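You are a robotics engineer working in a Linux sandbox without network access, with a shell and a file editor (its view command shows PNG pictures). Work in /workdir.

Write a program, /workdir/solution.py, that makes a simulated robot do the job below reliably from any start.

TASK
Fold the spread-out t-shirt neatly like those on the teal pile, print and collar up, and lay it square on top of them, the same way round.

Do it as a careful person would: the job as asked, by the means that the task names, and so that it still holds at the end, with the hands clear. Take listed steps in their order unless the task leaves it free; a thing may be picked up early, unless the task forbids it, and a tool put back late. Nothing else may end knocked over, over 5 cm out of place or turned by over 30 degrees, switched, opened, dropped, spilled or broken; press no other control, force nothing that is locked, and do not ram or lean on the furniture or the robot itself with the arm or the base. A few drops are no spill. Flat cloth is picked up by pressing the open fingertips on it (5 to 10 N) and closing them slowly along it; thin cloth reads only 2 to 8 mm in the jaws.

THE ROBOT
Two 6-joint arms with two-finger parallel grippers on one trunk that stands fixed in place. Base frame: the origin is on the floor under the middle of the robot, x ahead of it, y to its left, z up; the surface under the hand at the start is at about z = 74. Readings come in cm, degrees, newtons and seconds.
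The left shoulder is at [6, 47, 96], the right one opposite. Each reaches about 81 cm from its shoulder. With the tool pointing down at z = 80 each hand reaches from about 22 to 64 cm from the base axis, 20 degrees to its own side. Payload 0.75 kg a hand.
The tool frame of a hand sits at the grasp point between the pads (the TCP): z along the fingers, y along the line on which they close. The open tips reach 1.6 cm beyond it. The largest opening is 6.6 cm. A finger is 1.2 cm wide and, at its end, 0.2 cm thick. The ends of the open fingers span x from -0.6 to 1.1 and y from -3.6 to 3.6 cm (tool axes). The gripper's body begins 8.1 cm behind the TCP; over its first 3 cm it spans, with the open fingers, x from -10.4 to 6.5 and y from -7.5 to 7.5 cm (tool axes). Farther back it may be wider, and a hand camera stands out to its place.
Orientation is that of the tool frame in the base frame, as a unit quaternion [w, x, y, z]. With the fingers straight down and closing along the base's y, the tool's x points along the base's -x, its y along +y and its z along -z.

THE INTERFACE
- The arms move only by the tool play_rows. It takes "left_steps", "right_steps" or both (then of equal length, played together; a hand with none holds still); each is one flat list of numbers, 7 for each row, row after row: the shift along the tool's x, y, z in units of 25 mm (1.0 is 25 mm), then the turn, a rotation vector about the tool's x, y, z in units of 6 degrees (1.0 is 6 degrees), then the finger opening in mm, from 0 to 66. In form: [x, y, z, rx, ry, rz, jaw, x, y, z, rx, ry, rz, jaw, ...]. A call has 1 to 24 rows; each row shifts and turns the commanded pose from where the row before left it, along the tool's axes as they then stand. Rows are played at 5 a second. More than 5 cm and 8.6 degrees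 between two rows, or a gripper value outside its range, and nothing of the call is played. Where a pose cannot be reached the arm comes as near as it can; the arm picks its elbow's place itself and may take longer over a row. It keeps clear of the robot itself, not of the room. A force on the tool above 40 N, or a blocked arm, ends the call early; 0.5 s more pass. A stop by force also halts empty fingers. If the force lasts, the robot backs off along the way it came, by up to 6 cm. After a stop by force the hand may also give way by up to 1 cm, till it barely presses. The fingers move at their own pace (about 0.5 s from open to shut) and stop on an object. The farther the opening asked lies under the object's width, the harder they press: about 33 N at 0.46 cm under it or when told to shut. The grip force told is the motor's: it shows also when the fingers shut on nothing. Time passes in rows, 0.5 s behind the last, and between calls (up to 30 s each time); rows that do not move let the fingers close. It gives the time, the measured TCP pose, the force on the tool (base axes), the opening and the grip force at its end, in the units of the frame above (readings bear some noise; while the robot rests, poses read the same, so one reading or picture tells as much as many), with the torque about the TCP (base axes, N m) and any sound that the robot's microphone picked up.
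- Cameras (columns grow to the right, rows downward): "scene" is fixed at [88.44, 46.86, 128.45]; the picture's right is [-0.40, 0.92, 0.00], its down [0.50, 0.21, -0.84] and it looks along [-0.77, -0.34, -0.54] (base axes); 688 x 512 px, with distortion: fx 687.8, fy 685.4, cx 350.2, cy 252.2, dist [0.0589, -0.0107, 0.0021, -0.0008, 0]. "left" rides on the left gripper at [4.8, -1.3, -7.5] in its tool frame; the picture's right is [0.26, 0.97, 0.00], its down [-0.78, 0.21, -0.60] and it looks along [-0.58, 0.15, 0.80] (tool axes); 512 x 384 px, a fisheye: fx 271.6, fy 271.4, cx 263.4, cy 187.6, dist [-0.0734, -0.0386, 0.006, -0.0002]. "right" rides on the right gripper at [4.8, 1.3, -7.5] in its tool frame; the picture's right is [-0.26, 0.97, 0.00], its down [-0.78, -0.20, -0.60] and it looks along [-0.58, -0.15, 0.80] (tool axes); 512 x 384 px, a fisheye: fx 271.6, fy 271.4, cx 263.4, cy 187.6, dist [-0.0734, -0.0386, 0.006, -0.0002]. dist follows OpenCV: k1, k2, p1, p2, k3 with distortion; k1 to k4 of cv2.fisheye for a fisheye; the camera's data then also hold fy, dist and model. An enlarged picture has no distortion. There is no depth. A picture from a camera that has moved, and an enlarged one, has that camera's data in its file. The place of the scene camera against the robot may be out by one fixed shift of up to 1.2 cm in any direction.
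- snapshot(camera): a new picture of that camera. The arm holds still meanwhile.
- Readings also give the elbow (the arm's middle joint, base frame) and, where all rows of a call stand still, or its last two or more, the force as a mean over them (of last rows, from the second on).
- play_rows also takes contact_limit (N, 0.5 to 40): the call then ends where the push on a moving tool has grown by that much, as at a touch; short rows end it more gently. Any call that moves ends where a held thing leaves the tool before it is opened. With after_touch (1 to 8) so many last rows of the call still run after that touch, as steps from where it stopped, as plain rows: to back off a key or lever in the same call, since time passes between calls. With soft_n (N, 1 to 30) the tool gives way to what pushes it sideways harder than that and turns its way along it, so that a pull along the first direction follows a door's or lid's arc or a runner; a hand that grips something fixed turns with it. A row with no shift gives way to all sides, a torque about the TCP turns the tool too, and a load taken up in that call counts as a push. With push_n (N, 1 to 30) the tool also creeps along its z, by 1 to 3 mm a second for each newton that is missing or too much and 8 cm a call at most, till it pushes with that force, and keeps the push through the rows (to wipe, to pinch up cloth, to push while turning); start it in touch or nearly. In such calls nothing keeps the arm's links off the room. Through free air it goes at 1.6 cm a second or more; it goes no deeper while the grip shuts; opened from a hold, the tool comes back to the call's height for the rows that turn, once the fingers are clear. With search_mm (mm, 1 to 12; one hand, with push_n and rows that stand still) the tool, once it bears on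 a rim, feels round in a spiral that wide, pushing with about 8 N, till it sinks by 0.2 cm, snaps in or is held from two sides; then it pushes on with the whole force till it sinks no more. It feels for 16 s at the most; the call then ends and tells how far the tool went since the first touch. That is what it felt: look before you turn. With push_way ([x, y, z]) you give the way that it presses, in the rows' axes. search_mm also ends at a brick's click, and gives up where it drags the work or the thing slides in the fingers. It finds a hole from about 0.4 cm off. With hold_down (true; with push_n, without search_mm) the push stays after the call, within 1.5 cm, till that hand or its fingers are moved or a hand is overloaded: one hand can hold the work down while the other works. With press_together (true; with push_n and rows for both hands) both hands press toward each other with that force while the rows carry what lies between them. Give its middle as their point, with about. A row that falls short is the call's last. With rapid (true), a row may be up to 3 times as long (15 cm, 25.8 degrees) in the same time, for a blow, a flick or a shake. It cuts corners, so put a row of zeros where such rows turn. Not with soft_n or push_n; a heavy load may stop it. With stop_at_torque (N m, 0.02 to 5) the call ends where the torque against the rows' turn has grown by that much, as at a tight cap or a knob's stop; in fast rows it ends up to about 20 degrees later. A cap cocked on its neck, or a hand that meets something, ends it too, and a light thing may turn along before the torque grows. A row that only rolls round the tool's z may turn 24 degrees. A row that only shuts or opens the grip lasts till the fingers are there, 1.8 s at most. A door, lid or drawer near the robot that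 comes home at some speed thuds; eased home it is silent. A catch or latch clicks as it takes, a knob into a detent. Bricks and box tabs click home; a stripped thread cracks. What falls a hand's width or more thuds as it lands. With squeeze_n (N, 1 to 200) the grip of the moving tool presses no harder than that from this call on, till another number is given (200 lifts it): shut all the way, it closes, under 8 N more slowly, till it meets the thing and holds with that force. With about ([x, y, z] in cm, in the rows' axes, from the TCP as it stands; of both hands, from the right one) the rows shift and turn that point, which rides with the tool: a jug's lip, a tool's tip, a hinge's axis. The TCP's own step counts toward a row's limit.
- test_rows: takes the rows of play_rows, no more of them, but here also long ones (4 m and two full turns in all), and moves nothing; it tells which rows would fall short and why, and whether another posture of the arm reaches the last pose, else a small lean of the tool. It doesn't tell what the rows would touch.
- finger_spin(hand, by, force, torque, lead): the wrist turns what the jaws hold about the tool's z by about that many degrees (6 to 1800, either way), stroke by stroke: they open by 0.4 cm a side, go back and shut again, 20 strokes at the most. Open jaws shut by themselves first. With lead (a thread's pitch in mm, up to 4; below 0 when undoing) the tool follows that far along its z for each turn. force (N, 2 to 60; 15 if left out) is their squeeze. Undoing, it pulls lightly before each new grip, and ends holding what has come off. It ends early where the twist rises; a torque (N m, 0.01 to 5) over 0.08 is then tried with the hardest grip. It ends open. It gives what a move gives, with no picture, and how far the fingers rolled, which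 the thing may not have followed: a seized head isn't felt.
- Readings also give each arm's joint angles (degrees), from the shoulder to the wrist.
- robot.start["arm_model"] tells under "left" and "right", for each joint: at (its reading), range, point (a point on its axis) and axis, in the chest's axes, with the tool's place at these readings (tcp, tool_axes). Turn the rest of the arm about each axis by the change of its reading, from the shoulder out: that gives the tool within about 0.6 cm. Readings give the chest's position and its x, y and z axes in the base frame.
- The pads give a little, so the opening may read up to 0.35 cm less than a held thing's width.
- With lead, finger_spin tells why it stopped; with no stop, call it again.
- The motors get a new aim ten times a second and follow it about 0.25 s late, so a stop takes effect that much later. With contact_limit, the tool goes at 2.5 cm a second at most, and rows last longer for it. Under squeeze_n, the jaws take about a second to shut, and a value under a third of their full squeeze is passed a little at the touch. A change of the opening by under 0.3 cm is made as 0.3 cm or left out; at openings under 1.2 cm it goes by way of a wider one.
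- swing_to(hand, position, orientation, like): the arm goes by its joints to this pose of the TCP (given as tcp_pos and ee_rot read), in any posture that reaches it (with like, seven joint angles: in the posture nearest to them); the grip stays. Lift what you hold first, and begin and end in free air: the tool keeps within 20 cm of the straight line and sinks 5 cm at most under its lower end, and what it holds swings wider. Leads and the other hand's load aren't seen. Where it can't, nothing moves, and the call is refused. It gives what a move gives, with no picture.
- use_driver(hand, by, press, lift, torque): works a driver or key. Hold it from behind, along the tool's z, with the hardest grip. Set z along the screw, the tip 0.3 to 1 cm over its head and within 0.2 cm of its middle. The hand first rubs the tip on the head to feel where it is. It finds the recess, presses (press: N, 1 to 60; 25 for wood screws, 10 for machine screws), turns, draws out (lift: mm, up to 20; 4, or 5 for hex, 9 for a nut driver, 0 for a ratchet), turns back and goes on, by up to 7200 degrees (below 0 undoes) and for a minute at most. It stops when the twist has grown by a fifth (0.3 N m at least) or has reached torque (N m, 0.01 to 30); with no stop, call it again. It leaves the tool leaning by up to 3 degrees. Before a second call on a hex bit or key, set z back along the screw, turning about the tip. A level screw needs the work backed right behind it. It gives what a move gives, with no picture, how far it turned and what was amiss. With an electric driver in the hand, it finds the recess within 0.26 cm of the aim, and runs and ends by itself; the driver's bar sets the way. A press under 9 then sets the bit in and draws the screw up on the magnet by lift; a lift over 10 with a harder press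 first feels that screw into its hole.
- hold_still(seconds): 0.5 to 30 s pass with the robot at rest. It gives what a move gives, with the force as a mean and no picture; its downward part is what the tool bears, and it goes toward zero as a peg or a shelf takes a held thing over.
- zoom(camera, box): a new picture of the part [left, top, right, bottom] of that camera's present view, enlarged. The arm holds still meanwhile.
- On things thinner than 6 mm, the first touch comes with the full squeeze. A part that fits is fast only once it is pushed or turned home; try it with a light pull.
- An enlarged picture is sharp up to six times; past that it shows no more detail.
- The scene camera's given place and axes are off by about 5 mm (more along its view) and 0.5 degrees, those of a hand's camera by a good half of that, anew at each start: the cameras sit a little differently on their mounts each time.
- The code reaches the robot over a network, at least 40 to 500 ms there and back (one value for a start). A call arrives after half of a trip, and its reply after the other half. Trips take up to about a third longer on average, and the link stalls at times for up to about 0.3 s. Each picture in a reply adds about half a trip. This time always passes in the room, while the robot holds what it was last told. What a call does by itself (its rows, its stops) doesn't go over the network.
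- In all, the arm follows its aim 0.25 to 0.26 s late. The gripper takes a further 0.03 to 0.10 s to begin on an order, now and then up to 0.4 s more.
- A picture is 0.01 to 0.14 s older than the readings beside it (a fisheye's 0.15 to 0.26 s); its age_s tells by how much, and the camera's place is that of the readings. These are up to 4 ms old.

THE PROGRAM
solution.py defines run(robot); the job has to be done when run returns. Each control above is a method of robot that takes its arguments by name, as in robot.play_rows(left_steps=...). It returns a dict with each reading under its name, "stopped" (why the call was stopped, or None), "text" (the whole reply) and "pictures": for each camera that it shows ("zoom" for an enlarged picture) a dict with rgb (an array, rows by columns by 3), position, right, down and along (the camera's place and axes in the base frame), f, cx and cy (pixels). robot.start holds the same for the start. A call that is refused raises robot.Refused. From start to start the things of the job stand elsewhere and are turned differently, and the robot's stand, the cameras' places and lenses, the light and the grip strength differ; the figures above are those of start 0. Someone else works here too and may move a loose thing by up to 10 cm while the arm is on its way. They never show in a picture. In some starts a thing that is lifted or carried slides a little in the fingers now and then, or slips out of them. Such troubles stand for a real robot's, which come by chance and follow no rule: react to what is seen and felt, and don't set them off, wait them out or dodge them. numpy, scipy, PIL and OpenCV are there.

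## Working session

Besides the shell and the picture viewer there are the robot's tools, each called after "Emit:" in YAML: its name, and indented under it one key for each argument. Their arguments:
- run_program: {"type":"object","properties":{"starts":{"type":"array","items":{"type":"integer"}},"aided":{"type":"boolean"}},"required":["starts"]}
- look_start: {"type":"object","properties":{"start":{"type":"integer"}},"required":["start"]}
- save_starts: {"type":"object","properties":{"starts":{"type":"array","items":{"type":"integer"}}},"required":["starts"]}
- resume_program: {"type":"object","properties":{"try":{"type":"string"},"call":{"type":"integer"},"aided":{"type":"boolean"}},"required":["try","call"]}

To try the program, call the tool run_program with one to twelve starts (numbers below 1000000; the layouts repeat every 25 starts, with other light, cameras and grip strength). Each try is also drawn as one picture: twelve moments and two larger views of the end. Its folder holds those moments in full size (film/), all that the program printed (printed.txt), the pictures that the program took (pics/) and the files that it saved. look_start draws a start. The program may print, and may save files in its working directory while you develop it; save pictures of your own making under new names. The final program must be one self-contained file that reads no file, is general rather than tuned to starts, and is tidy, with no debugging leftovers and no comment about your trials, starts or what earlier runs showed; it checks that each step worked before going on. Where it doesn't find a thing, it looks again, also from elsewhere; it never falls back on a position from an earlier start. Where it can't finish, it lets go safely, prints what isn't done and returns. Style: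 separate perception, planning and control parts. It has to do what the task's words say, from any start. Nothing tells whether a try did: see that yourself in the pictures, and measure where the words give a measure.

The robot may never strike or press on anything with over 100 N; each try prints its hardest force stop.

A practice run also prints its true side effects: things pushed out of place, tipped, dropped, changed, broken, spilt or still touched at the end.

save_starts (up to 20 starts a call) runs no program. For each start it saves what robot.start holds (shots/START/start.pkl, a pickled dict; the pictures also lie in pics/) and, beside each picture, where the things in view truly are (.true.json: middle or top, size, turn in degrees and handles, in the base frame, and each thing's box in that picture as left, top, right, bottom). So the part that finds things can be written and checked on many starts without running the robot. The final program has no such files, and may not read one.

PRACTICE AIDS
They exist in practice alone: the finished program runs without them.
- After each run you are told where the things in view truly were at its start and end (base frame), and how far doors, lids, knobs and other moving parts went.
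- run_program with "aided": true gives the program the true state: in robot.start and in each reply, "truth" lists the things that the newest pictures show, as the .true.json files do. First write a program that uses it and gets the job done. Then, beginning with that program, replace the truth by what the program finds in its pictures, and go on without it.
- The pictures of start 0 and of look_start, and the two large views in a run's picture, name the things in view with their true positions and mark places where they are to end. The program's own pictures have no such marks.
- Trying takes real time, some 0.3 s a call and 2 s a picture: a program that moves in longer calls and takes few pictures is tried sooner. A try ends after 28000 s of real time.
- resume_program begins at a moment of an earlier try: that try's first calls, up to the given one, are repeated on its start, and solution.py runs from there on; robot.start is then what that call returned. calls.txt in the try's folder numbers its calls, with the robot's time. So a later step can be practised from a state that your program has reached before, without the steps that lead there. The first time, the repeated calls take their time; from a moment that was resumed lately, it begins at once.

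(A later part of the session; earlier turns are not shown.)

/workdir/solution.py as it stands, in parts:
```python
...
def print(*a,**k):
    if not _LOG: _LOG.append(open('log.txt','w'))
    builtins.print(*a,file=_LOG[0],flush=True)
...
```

```bash
cd /workdir; cat dev/e9.py; echo ------; cat dev/e10.py; echo ------; cat dev/per.py; echo ------; cat dev/cal.py; echo -----; cat dev/cam.py
```

```text
# op, inset, keep, z left, z right, sweep right
FV={0:(40,1,.3,2.2,2.2,5),1:(40,1,.5,2.2,2.2,5),2:(40,1,.3,1.8,1.8,4),3:(45,1,.3,2.2,2.6,5),4:(40,1.3,.3,2.2,1.8,5),5:(40,1,.7,2.2,2.2,5)}
# op, ins, H, over, z
HV={0:(40,1,10,0,78),1:(60,2,10,0,78),2:(40,1,16,0,78),3:(60,2,16,0,78),4:(50,1.5,7,0,78),5:(50,1.5,13,0,78)}
TV={0:(50,1,6,20),1:(66,1.5,6,19),2:(50,1,9,20),3:(66,1,9,19),4:(40,.5,6,20),5:(66,2,6,19)}
def run(robot):
    c=Ctl(robot); T=shirt_truth(robot.start); F=flat_frame(T); k=layout(T)%6; print(FV[k],HV[k],TV[k]); pile=pile_truth(robot.start)
    try:
        G=Frame((39.5,-4),62)
        ur=next(u for u in np.arange(7,20) if F(u,-14)[0]>25)
        drag(c,F,G,{'left':(38,12),'right':(ur,-14)},stretch=1)
        look(c,(50,17),0); T=report(c,G); F=fit_frame(T,[0,1,2]); report(c,F); print(F.o,F.yaw)
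        side_fold(c,F,1,FV[k],74.3)
        look(c,(50,20),0); T=report(c,F); F=fit_frame(T,[0,3,4]); report(c,F); zoom(c,'left',[F(u,v,74) for u in (0,46) for v in (-12,12)])
        G=Frame((30.5,-5.5),84)
        drag(c,F,G,{'left':(35,5),'right':(3,4)},stretch=1,z=74.7)
        look(c,(40,17),0); T=report(c,G); F=fit_frame(T,[0,3]); report(c,F); print(F.o,F.yaw)
        side_fold(c,F,-1,FV[k],75.0)
        look(c,(35,18),0,scene=True); T=report(c,F); print(T); F=strip_frame(T,F); print(F.inv(np.array(T['corners'])).round(1)); zoom(c,'left',[F(u,v,74) for u in (0,46) for v in (-12,12)])
        half_fold(c,F,T,HV[k])
        look(c,(35,8),0,scene=True); T=report(c,F); print(T); print(F.inv(np.array(T['corners'])).round(1)); zoom(c,'left',[F(u,v,74) for u in (-3,28) for v in (-12,12)])
        transfer(c,T,F,pile,TV[k])
    finally:
        pickle.dump((robot.start,c.shots),open('shots.pkl','wb'))
------
def expA(c):
    T=shirt_truth(c.r); F,L=box_frame(T,Frame((0,0),84)); h='left'; print(L)
    pinch(c,{h:(F(L-1.2,0),tool(F.yaw-90),55)},6,z=75.5,shift={h:P(-F.u*.8,0)}); c.snap('scene')
    R=c.R[h]
    c.way({h:[(F(L-1.2-10*t*t,0,76+26*t),R,0) for t in np.linspace(0,1,7)[1:]]},step=3,tag='lift'); c.snap('scene')
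    c.way({h:[(F(3,0,99),R,0)]+[(F(3+22*(.5*t+.5*np.sin(t*np.pi/2)),0,77+18*(.5*(1-t)+.5*np.cos(t*np.pi/2))),R,0) for t in np.linspace(0,1,13)]},step=3,tag='down')
    lay(c,{h:F(25,0)},F.u,{h:76.8},45,{h:2})
    pair_look(c,F(14,0)); T=report(c,F); print(F.inv(np.array(T['corners'])).round(1))
def expB(c,pile):
    T=shirt_truth(c.r); F,L=box_frame(T,Frame((0,0),84))
    G=Frame((69,0),180)
    drag(c,F,G,{'left':(37,-3),'right':(10,5)},bulge=(5,6),stretch=1,z=75.2)
    pair_look(c,(46,0)); T=report(c,G); F,L=box_frame(T,G); print(F.o,F.yaw,L)
    yaws={'left':-110,'right':-250}; half=6.9; G0={}
    for h,sg in (('left',-1),('right',1)):
        p=F(L-1.6,sg*half,74); G0[h]=(p[:2],apart(h,p,F.yaw+yaws[h],10),40)
    yaw_to(c,{h:(P(g[0],88),F.yaw+yaws[h],g[1],40) for h,g in G0.items()})
    pinch(c,G0,6,z=74.5,shift={h:P(-F.u*.6,0) for h in HANDS}); c.snap('scene')
    pair_path(c,[(F,L-2.2-1*np.sin(t*np.pi),75+20*t) for t in np.linspace(0,1,8)[1:]],half+.3,yaws,10,'raise'); c.snap('scene'); T=report(c,F)
    u0=F.inv(np.array(T['own_corners'][:2])).mean(0)[0]; print('hem',u0); a=L-2.2; m=u0+22; e=u0+3
    fr=[(F,a+(m-a)*t,95) for t in (.5,1)]+[(F,m+(e-m)*np.sin(t*np.pi/2),78.5+16.5*np.cos(t*np.pi/2)) for t in np.linspace(0,1,10)[1:]]
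    pair_path(c,fr,half+.3,yaws,10,'over')
    lay(c,{h:F(e,sg*(half+.3)) for h,sg in (('left',-1),('right',1))},-F.u,{h:77.5 for h in HANDS},25,{h:5 for h in HANDS})
    pair_look(c,F(u0+11,0)); T=report(c,F); F,L=box_frame(T,F); print(F.o,F.yaw,L,F.inv(np.array(T['corners'])).round(1))
    pair_transfer(c,Frame(F(L,0),F.yaw),6.9,yaws,pile)
def expC(c,pile):
    T=shirt_truth(c.r); F,L=box_frame(T,Frame((0,0),84)); F0=F
    F=Frame(F.o,F.yaw-180)
    yaws={'left':90-5,'right':90-35}; half=7.2; G0={}
    # right hand takes the near corner
    Fm=F
    for h,sg in (('left',1),('right',-1)):
        p=F(-1,sg*half,74); R=tool(F.yaw+yaws[h]); G0[h]=(p[:2],lean(h,p,R,.5),40)
    yaw_to(c,{h:(P(g[0],88),F.yaw+yaws[h],g[1],40) for h,g in G0.items()})
    pinch(c,G0,6,z=74.8,shift={h:P(-F.u*.6,0) for h in HANDS}); c.snap('scene')
    def path(fr,tag):
        W={h:[] for h in HANDS}
        for u,z in fr:
            for h,sg in (('left',1),('right',-1)):
                p=F(u,sg*(half+.3),z); W[h].append((p,lean(h,p,tool(F.yaw+yaws[h]),.5),0))
        c.way(W,step=3,tag=tag)
    path([(-1.6+5*t,75+24*t) for t in np.linspace(0,1,9)[1:]],'raise'); c.snap('scene'); T=report(c,F)
    u0=F.inv(np.array(T['neck']))[0]-1; print('collar',u0); a=3.4; m=u0+22.5; e=u0+4
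    path([(a+(m-a)*t,99-4.5*t) for t in (.5,1)]+[(m+(e-m)*np.sin(t*np.pi/2),78.5+16*np.cos(t*np.pi/2)) for t in np.linspace(0,1,10)[1:]],'over')
    lay(c,{h:F(e,sg*(half+.3)) for h,sg in (('left',1),('right',-1))},-F.u,{h:77.8 for h in HANDS},25,{h:4 for h in HANDS})
    pair_look(c,F(u0+11,0)); T=report(c,F); F,L=box_frame(T,F); print(F.o,F.yaw,L,F.inv(np.array(T['corners'])).round(1))
def run(robot):
    c=Ctl(robot); t=robot.start['time_s']; c.snap('left'); pile=pile_truth(c.r)
    try:
        if t>64: expA(c)
        elif pile['centre'][0]<35: expB(c,pile)
        else: expC(c,pile)
    finally:
        pickle.dump((robot.start,c.shots),open('shots.pkl','wb'))
------
import numpy as np, cv2, pickle
from scipy.spatial.transform import Rotation as Rot
from scipy.optimize import least_squares
class View:
    def __init__(s,p):
        s.rgb=p['rgb']; s.pos=np.array(p['position'],float)
        u,_,vt=np.linalg.svd(np.array([p['right'],p['down'],p['along']],float).T); s.R=u@vt
        s.K=np.array([[p['f'],0,p['cx']],[0,p.get('fy',p['f']),p['cy']],[0,0,1.]]); s.d=np.array(p.get('dist',[0]*5),float); s.fish=p.get('model')=='fisheye'
        im=cv2.GaussianBlur(s.rgb.astype(np.float32),(0,0),.8); r,g,b=im.transpose(2,0,1)
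        s.t=np.minimum(g-r,1.5*(b-r))/(g+r+20); s.g=g
        s.mask=cv2.morphologyEx((s.t>.14).astype(np.uint8),cv2.MORPH_OPEN,np.ones((3,3),np.uint8))
        s.edges()
    def rays(s,uv):
        uv=np.asarray(uv,float).reshape(-1,1,2)
        xy=(cv2.fisheye.undistortPoints(uv,s.K,s.d[:4]) if s.fish else cv2.undistortPoints(uv,s.K,s.d)).reshape(-1,2)
        q=np.c_[xy,np.ones(len(xy))]; return q/np.linalg.norm(q,axis=1)[:,None]@s.R.T
    def edges(s):
        from scipy.ndimage import map_coordinates as mc
        cs,_=cv2.findContours(s.mask,cv2.RETR_EXTERNAL,cv2.CHAIN_APPROX_NONE); H,W=s.mask.shape
        pts=np.concatenate([c[::2,0] for c in cs if len(c)>30]+[np.zeros((0,2))]).astype(float)
        sm=cv2.GaussianBlur(s.mask.astype(np.float32),(0,0),2); gy,gx=np.gradient(sm)
        at=lambda a,p:mc(a,[p[:,1],p[:,0]],order=1,mode='nearest')
        n=-np.c_[at(gx,pts),at(gy,pts)]; n/=np.linalg.norm(n,axis=1)[:,None]+1e-9
        ok=(at(s.g,pts+3.5*n)>at(s.g,pts-3*n)*1.0)&(at(s.g,pts+3.5*n)>70)&(at(s.t,pts+4*n)<.07)&(pts.min(1)>4)&(pts[:,0]<W-5)&(pts[:,1]<H-5)
        if s.fish: ok&=np.linalg.norm(pts-s.K[:2,2],axis=1)<245
        a=at(s.t,pts); b=at(s.t,pts+1.5*n); pts=pts+n*np.clip(1.5*(a-.14)/np.maximum(a-b,1e-3),-1,2)[:,None]
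        s.uv=pts[ok]; s.dirs=s.rays(s.uv) if ok.any() else np.zeros((0,3))
def hit(pos,d,z):
    k=(z-pos[2])/np.minimum(d[:,2],-.05); return pos[:2]+d[:,:2]*k[:,None],k
def sdist(p,poly):
    a=poly; e=np.roll(poly,-1,0)-a; w=p[:,None]-a; t=np.clip((w*e).sum(2)/(e*e).sum(1),0,1)
    d=np.linalg.norm(w-t[...,None]*e,axis=2).min(1)
    y=p[:,1:2]; cross=((a[:,1]>y)!=(a[:,1]+e[:,1]>y))&(w[...,0]<w[...,1]*e[:,0]/np.where(e[:,1]==0,1e-9,e[:,1]))
    return np.where(cross.sum(1)%2,-d,d)
HALF=np.array([(0,16.65),(26.5,16.65),(24.6,20.6),(34,26),(41.1,13.8),(44.2,6.6),(45.1,5.4),(43.9,3)])
SHIRT=np.vstack([HALF,[(43.5,0)],HALF[::-1]*[1,-1]])
------
import sys; sys.path.insert(0,'/workdir/dev')
from per import *
import base as B
np.set_printoptions(linewidth=200,suppress=True)
out={}
for s in (0,3,4,6,9,10):
    st,sh=pickle.load(open(f'/workdir/runs/006_start{s}/shots.pkl','rb'))[:2]
    T=B.shirt_truth(st); F=B.flat_frame(T); pile=B.pile_truth(st); Q=B.Frame(pile['centre'],pile['yaw']+90)
    box=np.array([(11.45,9.45),(-11.45,9.45),(-11.45,-9.45),(11.45,-9.45)])
    print('start',s)
    for cam,r in sh:
        if cam=='scene': continue
        v=View(r['pictures'][cam]); R=B.qmat(r[cam+'_ee_rot']); tip=np.array(r[cam+'_tcp_pos'])+1.6*R[:,2]
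        d=v.dirs[v.dirs[:,2]<-.25]
        def res(x):
            E=Rot.from_rotvec(np.radians(x[:3])).as_matrix(); pos=v.pos+x[3:]; dd=d@E.T
            p,k=hit(pos,dd,74.2); e=sdist(F.inv(p),SHIRT)
            e2=np.minimum(sdist(Q.inv(hit(pos,dd,74.5)[0]),box),sdist(Q.inv(hit(pos,dd,77.6)[0]),box))
            return np.where(abs(e)<abs(e2),e,e2*.3)/k*-dd[:,2]**0*271
        x=np.zeros(6)
        for sc,sp in ((30,.3),(8,.5),(2,1),(.7,2)):
            f=lambda x:np.r_[(lambda e:np.sign(e)*np.sqrt(np.log1p((e/sc)**2)))(res(x)),x[:3]/6,x[3:]/sp]
            o=least_squares(f,x); x=o.x
        e=res(x); E=Rot.from_rotvec(np.radians(x[:3])).as_matrix(); dt=v.pos+x[3:]+E@(tip-v.pos)-tip
        sd=np.sqrt(np.diag(np.linalg.inv(o.jac.T@o.jac)))
        print(cam[0],tip.round(0),'q',np.array(r[cam+'_joint angles']).round(0)[[0,1,3,4,5,6]],'rot',x[:3].round(1),'tool',(R.T@x[:3]).round(1),'dtip',dt.round(1),'n',len(e),'mad %.2f'%np.median(abs(e)),'sd',sd[3:].round(1))
        out.setdefault((s,cam),[]).append((r[cam+'_joint angles'],tip,R,v.pos,x,np.linalg.inv(o.jac.T@o.jac),np.median(abs(e))))
pickle.dump(out,open('/workdir/dev/cal.pkl','wb'))
-----
import numpy as np, cv2
from scipy.spatial.transform import Rotation as Rot
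class Cam:
    def __init__(s,p):
        s.rgb=p.get('rgb'); s.pos=np.array(p['position'],float)
        M=np.array([p['right'],p['down'],p['along']],float).T
        u,_,vt=np.linalg.svd(M); s.R=u@vt
        s.f=np.array([p['f'],p.get('fy',p['f'])]); s.c=np.array([p['cx'],p['cy']])
        s.model=p.get('model'); s.d=np.array(p.get('dist',[0]*5),float)
    def project(s,P):
        q=(np.asarray(P,float)-s.pos)@s.R
        if s.model=='fisheye':
            r=np.hypot(q[...,0],q[...,1]); th=np.arctan2(r,q[...,2]); t2=th*th
            k=s.d; td=th*(1+t2*(k[0]+t2*(k[1]+t2*(k[2]+t2*k[3]))))
            xy=q[...,:2]*(td/np.maximum(r,1e-9))[...,None]
            xy=np.where((th<1.3)[...,None],xy,1e3)
        else:
            x=q[...,0]/np.maximum(q[...,2],1e-3); y=q[...,1]/np.maximum(q[...,2],1e-3)
            k1,k2,p1,p2,k3=s.d; r2=x*x+y*y; g=1+r2*(k1+r2*(k2+r2*k3))
            xy=np.stack([x*g+2*p1*x*y+p2*(r2+2*x*x),y*g+p1*(r2+2*y*y)+2*p2*x*y],-1)
            xy=np.where((r2<1.0)[...,None],xy,1e3)
        return xy*s.f+s.c
    def ortho(s,z=74.2,x0=5,x1=90,y0=-60,y1=70,res=.2):
        xs=np.arange(x1,x0,-res); ys=np.arange(y1,y0,-res)
        X,Y=np.meshgrid(xs,ys,indexing='ij')
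        uv=s.project(np.stack([X,Y,np.full_like(X,z)],-1)).astype(np.float32)
        return cv2.remap(s.rgb,uv[...,0],uv[...,1],cv2.INTER_LINEAR)
```

```bash
cd /workdir; cat dev/e5.py dev/e6.py dev/all.py dev/grid.py; python3 -c "
import pickle
d=pickle.load(open('runs/006_start0/shots.pkl','rb'))
print(type(d),len(d)); st,sh=d[:2]
for cam,r in sh: print(cam,list(r.keys())[:8])
print(list(st.keys()))
print(st['truth'])
d=pickle.load(open('runs/014_start5/shots.pkl','rb'))
for cam,r in d[1]: print(cam,list(r.keys()))
"; ls runs/006_start0 runs/006_start0/pics; cat runs/006_start0/pics/*.json | head -50
```

```text
# kind, opening, inset, height factor, roll at end
VAR={0:('V1',30,2.0,.8,0),1:('V1',30,2.0,.8,40),2:('V1',20,1.5,.8,0),3:('V2',40,1.0,.8,0),4:('V2',40,1.0,.8,40),5:('V3',30,1.5,.8,0),
     6:('V3',30,1.5,.8,45),7:('V1',30,2.0,.5,0),8:('V1',45,2.7,.8,20),9:('V3',20,1.2,1.0,45),10:('V1',30,2.0,1.05,20),11:('V2',30,0.8,.6,20)}
def side_fold(c,F,sg,var,vf=9.0):
    kind,op,ins,k,roll=var
    g={'right':(2.0 if kind!='V3' else 2.5,sg*(16.65-ins),0),'left':(30.0+.5*ins,sg*(23.7-.87*ins),0)}
    Rg={}
    for h,q in g.items():
        yaw=F.yaw+(0 if h=='right' else -180)
        if kind=='V3': yaw=F.yaw-90
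        R=tool(yaw); Rg[h]=lean(h,F(q[0],q[1],73),R,axis=R[:,1])
    press(c,{h:(F(q[0],q[1]),Rg[h],op) for h,q in g.items()},1.4)
    c.snap('left'); c.snap('right')
    close(c,HANDS)
    seq={h:[] for h in g}
    for h,q in g.items():
        d=q[1]-sg*vf
        for a in np.linspace(0,np.pi,15)[1:]:
            z=75+abs(d)*k*np.sin(a)+.6*a/np.pi
            p=F(q[0],sg*vf+d*np.cos(a),z)
            R=Rot.from_rotvec(P(F.u,0)*sg*np.radians(roll)*a/np.pi).as_matrix()@Rg[h]
            seq[h].append((p,lean(h,p,R,axis=P(F.v,0)),0))
    c.way({h:s[:7] for h,s in seq.items()},tag='fold1'); c.snap('scene')
    c.way({h:s[7:] for h,s in seq.items()},tag='fold2'); c.snap('scene')
    c.way({h:[(None,None,25)] for h in g},tag='open')
def run(robot):
    c=Ctl(robot); T=shirt_truth(robot.start); F=flat_frame(T); var=VAR[layout(T)]; print(var)
    py=pile_truth(robot.start)['centre'][1]
    G=Frame((47.5,max(py+14,-11)),88)
    drag(c,F,G,{'left':(33,0),'right':(7,-9)},bulge=(0,3))
    look(c); T=report(c,G); F=flat_frame(T); print(F.o,F.yaw)
    side_fold(c,F,1,var)
    look(c); report(c,F)
    pickle.dump((robot.start,c.shots),open('shots.pkl','wb'))
DR={0:((41,6),(12,-14),0),1:((41,6),(12,-14),1.5),2:((38,-13),(6,-13),0),3:((38,-13),(6,-13),1.5),4:((38,13),(12,-14),1),5:((41,-6),(8,-14),1),
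    6:((41,6),(6,-14),1),7:((41,0),(14,-14),1),8:((36,-16),(8,-14),1),9:((41,-6),(12,-14),1),10:((41,6),(12,-14),3),11:((39,-10),(4,-10),1)}
FV={0:(40,1.0,.8,0,6),1:(40,1.0,.8,1,6),2:(30,.7,.8,0,6),3:(40,.5,.8,0,6),4:(40,.0,.8,0,6),5:(50,.5,.8,0,6),
    6:(40,.5,.8,1,6),7:(40,.5,.6,.5,4),8:(40,1.5,.8,0,6),9:(30,.3,.8,0,4),10:(40,.5,1.0,.5,6),11:(50,0,.8,.5,6)}
def run(robot):
    c=Ctl(robot); T=shirt_truth(robot.start); F=flat_frame(T); k=layout(T); print(DR[k],FV[k])
    G=Frame((38.5,0),50)
    drag(c,F,G,{'left':DR[k][0],'right':DR[k][1]},stretch=DR[k][2])
    look(c,(53,17),0); T=report(c,G); F=fit_frame(T,[0,1,2]); report(c,F); print(F.o,F.yaw)
    side_fold(c,F,1,FV[k])
    look(c,(53,17),0); report(c,F)
    pickle.dump((robot.start,c.shots),open('shots.pkl','wb'))
import sys,pickle,cv2,numpy as np,glob
# usage: all.py width cols rundir[:idx,idx] ...
w=int(sys.argv[1]); cols=int(sys.argv[2]); ims=[]
for a in sys.argv[3:]:
    d,_,ix=a.partition(':'); st,sh=pickle.load(open(f'/workdir/runs/{d}/shots.pkl','rb'))[:2]
    for i in ([int(v) for v in ix.split(',')] if ix else [i for i,(c,r) in enumerate(sh) if c in('scene','zoom')]):
        im=list(sh[i][1]['pictures'].values())[0]['rgb'][:,:,::-1]
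        im=cv2.resize(im,(w,w*3//4),interpolation=cv2.INTER_AREA); cv2.putText(im,f'{d}:{i}',(4,16),0,.5,(0,255,255),2); ims.append(im)
while len(ims)%cols: ims.append(ims[0]*0)
cv2.imwrite('/workdir/pics/s.png',np.vstack([np.hstack(ims[i:i+cols]) for i in range(0,len(ims),cols)]))
import sys,pickle,cv2,numpy as np,glob
# usage: grid.py run starts(comma) shotidx(comma) width cols
run=sys.argv[1]; starts=sys.argv[2].split(','); idx=[int(v) for v in sys.argv[3].split(',')]; w=int(sys.argv[4]); cols=int(sys.argv[5])
ims=[]
for s in starts:
    st,sh=pickle.load(open(glob.glob(f'/workdir/runs/{run}*_start{s}/shots.pkl')[0],'rb'))[:2]
    for i in idx:
        try: c,r=sh[i]; im=list(r['pictures'].values())[0]['rgb'][:,:,::-1]
        except IndexError: im=np.zeros((3,4,3),np.uint8)
        im=cv2.resize(im,(w,w*3//4),interpolation=cv2.INTER_AREA)
        cv2.putText(im,f's{s}:{i}',(4,16),0,.55,(0,255,255),2); ims.append(im)
while len(ims)%cols: ims.append(ims[0]*0)
cv2.imwrite('/workdir/pics/s.png',np.vstack([np.hstack(ims[i:i+cols]) for i in range(0,len(ims),cols)]))
<class 'tuple'> 2
left ['stopped', 'taken', 'truth', 'pictures']
right ['stopped', 'taken', 'truth', 'pictures']
left ['stopped', 'taken', 'truth', 'pictures']
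right ['stopped', 'taken', 'truth', 'pictures']
left ['stopped', 'taken', 'truth', 'pictures']
right ['stopped', 'taken', 'truth', 'pictures']
left ['stopped', 'taken', 'truth', 'pictures']
right ['stopped', 'taken', 'truth', 'pictures']
left ['stopped', 'taken', 'truth', 'pictures']
right ['stopped', 'taken', 'truth', 'pictures']
left ['stopped', 'taken', 'truth', 'pictures']
right ['stopped', 'taken', 'truth', 'pictures']
left ['stopped', 'taken', 'truth', 'pictures']
right ['stopped', 'taken', 'truth', 'pictures']
left ['stopped', 'taken', 'truth', 'pictures']
right ['stopped', 'taken', 'truth', 'pictures']
left ['stopped', 'taken', 'truth', 'pictures']
right ['stopped', 'taken', 'truth', 'pictures']
left ['stopped', 'taken', 'truth', 'pictures']
right ['stopped', 'taken', 'truth', 'pictures']
['stopped', 'text', 'time_s', 'left_tcp_pos', 'left_ee_rot', 'left_force', 'left_moment', 'left_opening', 'left_grasp_force', 'left_joint angles', 'left_elbow', 'right_tcp_pos', 'right_ee_rot', 'right_force', 'right_moment', 'right_opening', 'right_grasp_force', 'right_joint angles', 'right_elbow', 'chest position', 'chest axes', 'truth', 'pictures', 'arm_model']
[{'name': 'spread teal t-shirt', 'centre': [47.7, 17.6, 74.2], 'corners': [[62.8, -5.7, 74.3], [55.3, 44.2, 74.3], [22.4, 30.6, 74.2], [27.3, -2.3, 74.2]], 'top_z': 74.9, 'own_corners': [[27.3, -2.3, 74.2], [22.4, 30.6, 74.2], [55.3, 44.2, 74.3], [62.8, -5.7, 74.3]], 'lies_open': 1.0, 'neck': [67.8, 20.6, 74.2]}, {'name': 'folded teal t-shirt', 'centre': [38.1, -22.5, 77.1], 'size': [18.9, 22.9, 2.1], 'yaw': -89.0, 'tilt': 0, 'foot_top_z': [76.1, 78.2]}, {'name': 'folded teal t-shirt', 'centre': [38.0, -23.3, 75.0], 'size': [18.9, 22.9, 2.1], 'yaw': -91.0, 'tilt': 0, 'foot_top_z': [73.8, 76.2]}]
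left ['stopped', 'taken', 'truth', 'pictures']
left ['stopped', 'taken', 'truth', 'pictures']
zoom ['stopped', '0.66 times; it has an f, cx and cy of its own', 'truth', 'pictures']
scene ['stopped', 'taken', 'truth', 'pictures']
scene ['stopped', 'taken', 'truth', 'pictures']
scene ['stopped', 'taken', 'truth', 'pictures']
left ['stopped', 'taken', 'truth', 'pictures']
zoom ['stopped', '0.63 times; it has an f, cx and cy of its own', 'truth', 'pictures']
scene ['stopped', 'taken', 'truth', 'pictures']
scene ['stopped', 'taken', 'truth', 'pictures']
scene ['stopped', 'taken', 'truth', 'pictures']
right ['stopped', 'taken', 'truth', 'pictures']
zoom ['stopped', '0.89 times; it has an f, cx and cy of its own', 'truth', 'pictures']
scene ['stopped', 'taken', 'truth', 'pictures']
runs/006_start0:
calls.txt
film
film.png
pics
printed.txt
shots.pkl
solution.py

runs/006_start0/pics:
000_left.json
000_left.png
000_right.json
000_right.png
000_scene.json
000_scene.png
019_left.json
019_left.png
020_right.json
020_right.png
022_left.json
022_left.png
023_right.json
023_right.png
026_left.json
026_left.png
027_right.json
027_right.png
029_left.json
029_left.png
030_right.json
030_right.png
033_left.json
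033_left.png
034_right.json
034_right.png
036_left.json
036_left.png
037_right.json
037_right.png
040_left.json
040_left.png
041_right.json
041_right.png
043_left.json
043_left.png
044_right.json
044_right.png
047_left.json
047_left.png
048_right.json
048_right.png
050_left.json
050_left.png
052_right.json
052_right.png
{"position": [38.44, 38.45, 114.61], "right": [-0.2544, 0.967, 0.008], "down": [0.785, 0.2017, 0.5857], "along": [0.5648, 0.1553, -0.8105], "f": 271.6, "cx": 263.4, "cy": 187.6, "fy": 271.4, "dist": [-0.0734, -0.0386, 0.006, -0.0002], "model": "fisheye", "age_s": 0.202}{"position": [23.98, 1.55, 101.85], "right": [0.2525, 0.9675, -0.0174], "down": [0.7813, -0.1933, 0.5935], "along": [0.5708, -0.1635, -0.8047], "f": 271.6, "cx": 263.4, "cy": 187.6, "fy": 271.4, "dist": [-0.0734, -0.0386, 0.006, -0.0002], "model": "fisheye", "age_s": 0.198}{"position": [88.44, 46.86, 128.45], "right": [-0.3982, 0.9173, 0.0], "down": [0.4952, 0.215, -0.8418], "along": [-0.7722, -0.3352, -0.5398], "f": 687.8, "cx": 350.2, "cy": 252.2, "fy": 685.4, "dist": [0.0589, -0.0107, 0.0021, -0.0008, 0], "model": "radial", "age_s": 0.109}{"position": [23.0, 18.65, 118.87], "right": [-0.2549, 0.9669, 0.0063], "down": [0.7733, 0.1999, 0.6018], "along": [0.5806, 0.1583, -0.7987], "f": 271.6, "cx": 263.4, "cy": 187.6, "fy": 271.4, "dist": [-0.0734, -0.0386, 0.006, -0.0002], "model": "fisheye", "age_s": 0.207}{"position": [23.27, -6.14, 118.87], "right": [-0.2585, 0.9661, -0.0032], "down": [0.7778, 0.2101, 0.5923], "along": [0.5729, 0.1507, -0.8056], "f": 271.6, "cx": 263.4, "cy": 187.6, "fy": 271.4, "dist": [-0.0734, -0.0386, 0.006, -0.0002], "model": "fisheye", "age_s": 0.204}{"position": [25.28, 29.82, 120.94], "right": [0.0901, 0.9959, 0.0079], "down": [0.7975, -0.0769, 0.5983], "along":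 [0.5965, -0.0476, -0.8012], "f": 271.6, "cx": 263.4, "cy": 187.6, "fy": 271.4, "dist": [-0.0734, -0.0386, 0.006, -0.0002], "model": "fisheye", "age_s": 0.209}{"position": [25.42, -18.6, 118.94], "right": [0.2555, 0.9668, 0.0006], "down": [0.7808, -0.2067, 0.5895], "along": [0.5701, -0.1502, -0.8078], "f": 271.6, "cx": 263.4, "cy": 187.6, "fy": 271.4, "dist": [-0.0734, -0.0386, 0.006, -0.0002], "model": "fisheye", "age_s": 0.196}{"position": [35.53, 22.18, 114.01], "right": [0.4231, 0.906, 0.0099], "down": [0.7281, -0.3465, 0.5913], "along": [0.5392, -0.2431, -0.8064], "f": 271.6, "cx": 263.4, "cy": 187.6, "fy": 271.4, "dist": [-0.0734, -0.0386, 0.006, -0.0002], "model": "fisheye", "age_s": 0.202}{"position": [31.38, -13.77, 114.18], "right": [-0.7051, 0.7091, 0.0044], "down": [0.5693, 0.5625, 0.5996], "along": [0.4227, 0.4253, -0.8003], "f": 271.6, "cx": 263.4, "cy": 187.6, "fy": 271.4, "dist": [-0.0734, -0.0386, 0.006, -0.0002], "model": "fisheye", "age_s": 0.199}{"position": [43.19, 39.22, 118.47], "right": [0.9072, 0.4205, -0.0094], "down": [0.3458, -0.7331, 0.5857], "along": [0.2394, -0.5346, -0.8104], "f": 271.6, "cx": 263.4, "cy": 187.6, "fy": 271.4, "dist": [-0.0734, -0.0386, 0.006, -0.0002], "model": "fisheye", "age_s": 0.205}{"position": [43.71, -15.03, 109.2], "right": [-0.9657, 0.2597, 0.0026], "down": [0.2093, 0.7726, 0.5993], "along": [0.1537, 0.5793, -0.8005], "f": 271.6, "cx": 263.4, "cy": 187.6, "fy": 271.4, "dist": [-0.0734, -0.0386, 0.006, -0.0002], "model": "fisheye", "age_s": 0.201}{"position": [41.26, 1.72, 108.95], "right": [-0.8077, 0.5742, -0.1334], "down": [0.4092, 0.709, 0.5743], "along": [0.4244, 0.4093, -0.8077], "f": 271.6, "cx": 263.4, "cy": 187.6, "fy": 271.4, "dist": [-0.0734, -0.0386, 0.006, -0.0002], "model": "fisheye", "age_s": 0.209}{"position":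 [25.33, -2.12, 104.12], "right": [-0.4329, 0.9015, -0.0004], "down": [0.7247, 0.3482, 0.5947], "along": [0.5362, 0.2571, -0.804], "f": 271.6, "cx": 263.4, "cy": 187.6, "fy": 271.4, "dist": [-0.0734, -0.0386, 0.006, -0.0002], "model": "fisheye", "age_s": 0.196}{"position": [43.92, 18.52, 107.31], "right": [-0.2594, 0.9653, -0.03], "down": [0.6694, 0.202, 0.7149], "along": [0.6962, 0.1655, -0.6985], "f": 271.6, "cx": 263.4, "cy": 187.6, "fy": 271.4, "dist": [-0.0734, -0.0386, 0.006, -0.0002], "model": "fisheye", "age_s": 0.202}{"position": [39.14, -29.79, 108.42], "right": [-0.9653, 0.2607, 0.0107], "down": [0.2149, 0.7712, 0.5993], "along": [0.148, 0.5808, -0.8005], "f": 271.6, "cx": 263.4, "cy": 187.6, "fy": 271.4, "dist": [-0.0734, -0.0386, 0.006, -0.0002], "model": "fisheye", "age_s": 0.179}{"position": [30.52, 8.69, 103.57], "right": [-0.251, 0.9678, 0.0159], "down": [0.7743, 0.1908, 0.6034], "along": [0.5809, 0.1638, -0.7973], "f": 271.6, "cx": 263.4, "cy": 187.6, "fy": 271.4, "dist": [-0.0734, -0.0386, 0.006, -0.0002], "model": "fisheye", "age_s": 0.219}{"position": [23.09, -25.48, 109.07], "right": [-0.0945, 0.9955, 0.0102], "down": [0.8025, 0.0701, 0.5925], "along": [0.589, 0.0642, -0.8056], "f": 271.6, "cx": 263.4, "cy": 187.6, "fy": 271.4, "dist": [-0.0734, -0.0386, 0.006, -0.0002], "model": "fisheye", "age_s": 0.182}{"position": [35.93, 32.4, 98.48], "right": [0.4965, 0.868, 0.0041], "down": [0.7002, -0.4032, 0.5892], "along": [0.5131, -0.2897, -0.808], "f": 271.6, "cx": 263.4, "cy": 187.6, "fy": 271.4, "dist": [-0.0734, -0.0386, 0.006, -0.0002], "model": "fisheye", "age_s": 0.221}{"position": [41.29, -18.5, 99.26], "right": [-0.7071, 0.707, 0.0113], "down": [0.5704, 0.5609, 0.6001], "along": [0.4178, 0.4308, -0.7999], "f": 271.6, "cx": 263.4, "cy": 187.6, "fy":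 271.4, "dist": [-0.0734, -0.0386, 0.006, -0.0002], "model": "fisheye", "age_s": 0.198}{"position": [54.38, 21.15, 119.52], "right": [-0.9484, -0.2654, -0.1734], "down": [-0.3165, 0.8252, 0.4679], "along": [0.0188, 0.4987, -0.8666], "f": 271.6, "cx": 263.4, "cy": 187.6, "fy": 271.4, "dist": [-0.0734, -0.0386, 0.006, -0.0002], "model": "fisheye", "age_s": 0.206}{"position": [36.14, -24.71, 122.24], "right": [-0.7099, 0.7019, 0.0581], "down": [0.5241, 0.4714, 0.7093], "along": [0.4705, 0.5341, -0.7024], "f": 271.6, "cx": 263.4, "cy": 187.6, "fy": 271.4, "dist": [-0.0734, -0.0386, 0.006, -0.0002], "model": "fisheye", "age_s": 0.193}{"position": [25.79, 42.29, 108.97], "right": [0.5013, 0.8652, -0.0044], "down": [0.6946, -0.3994, 0.5983], "along": [0.516, -0.3029, -0.8012], "f": 271.6, "cx": 263.4, "cy": 187.6, "fy": 271.4, "dist": [-0.0734, -0.0386, 0.006, -0.0002], "model": "fisheye", "age_s": 0.201}{"position": [24.93, -5.76, 109.29], "right": [-0.0909, 0.9958, 0.0051], "down": [0.7967, 0.0696, 0.6002], "along": [0.5975, 0.0586, -0.7998], "f": 271.6, "cx": 263.4, "cy": 187.6, "fy": 271.4, "dist": [-0.0734, -0.0386, 0.006, -0.0002], "model": "fisheye", "age_s": 0.187}
```

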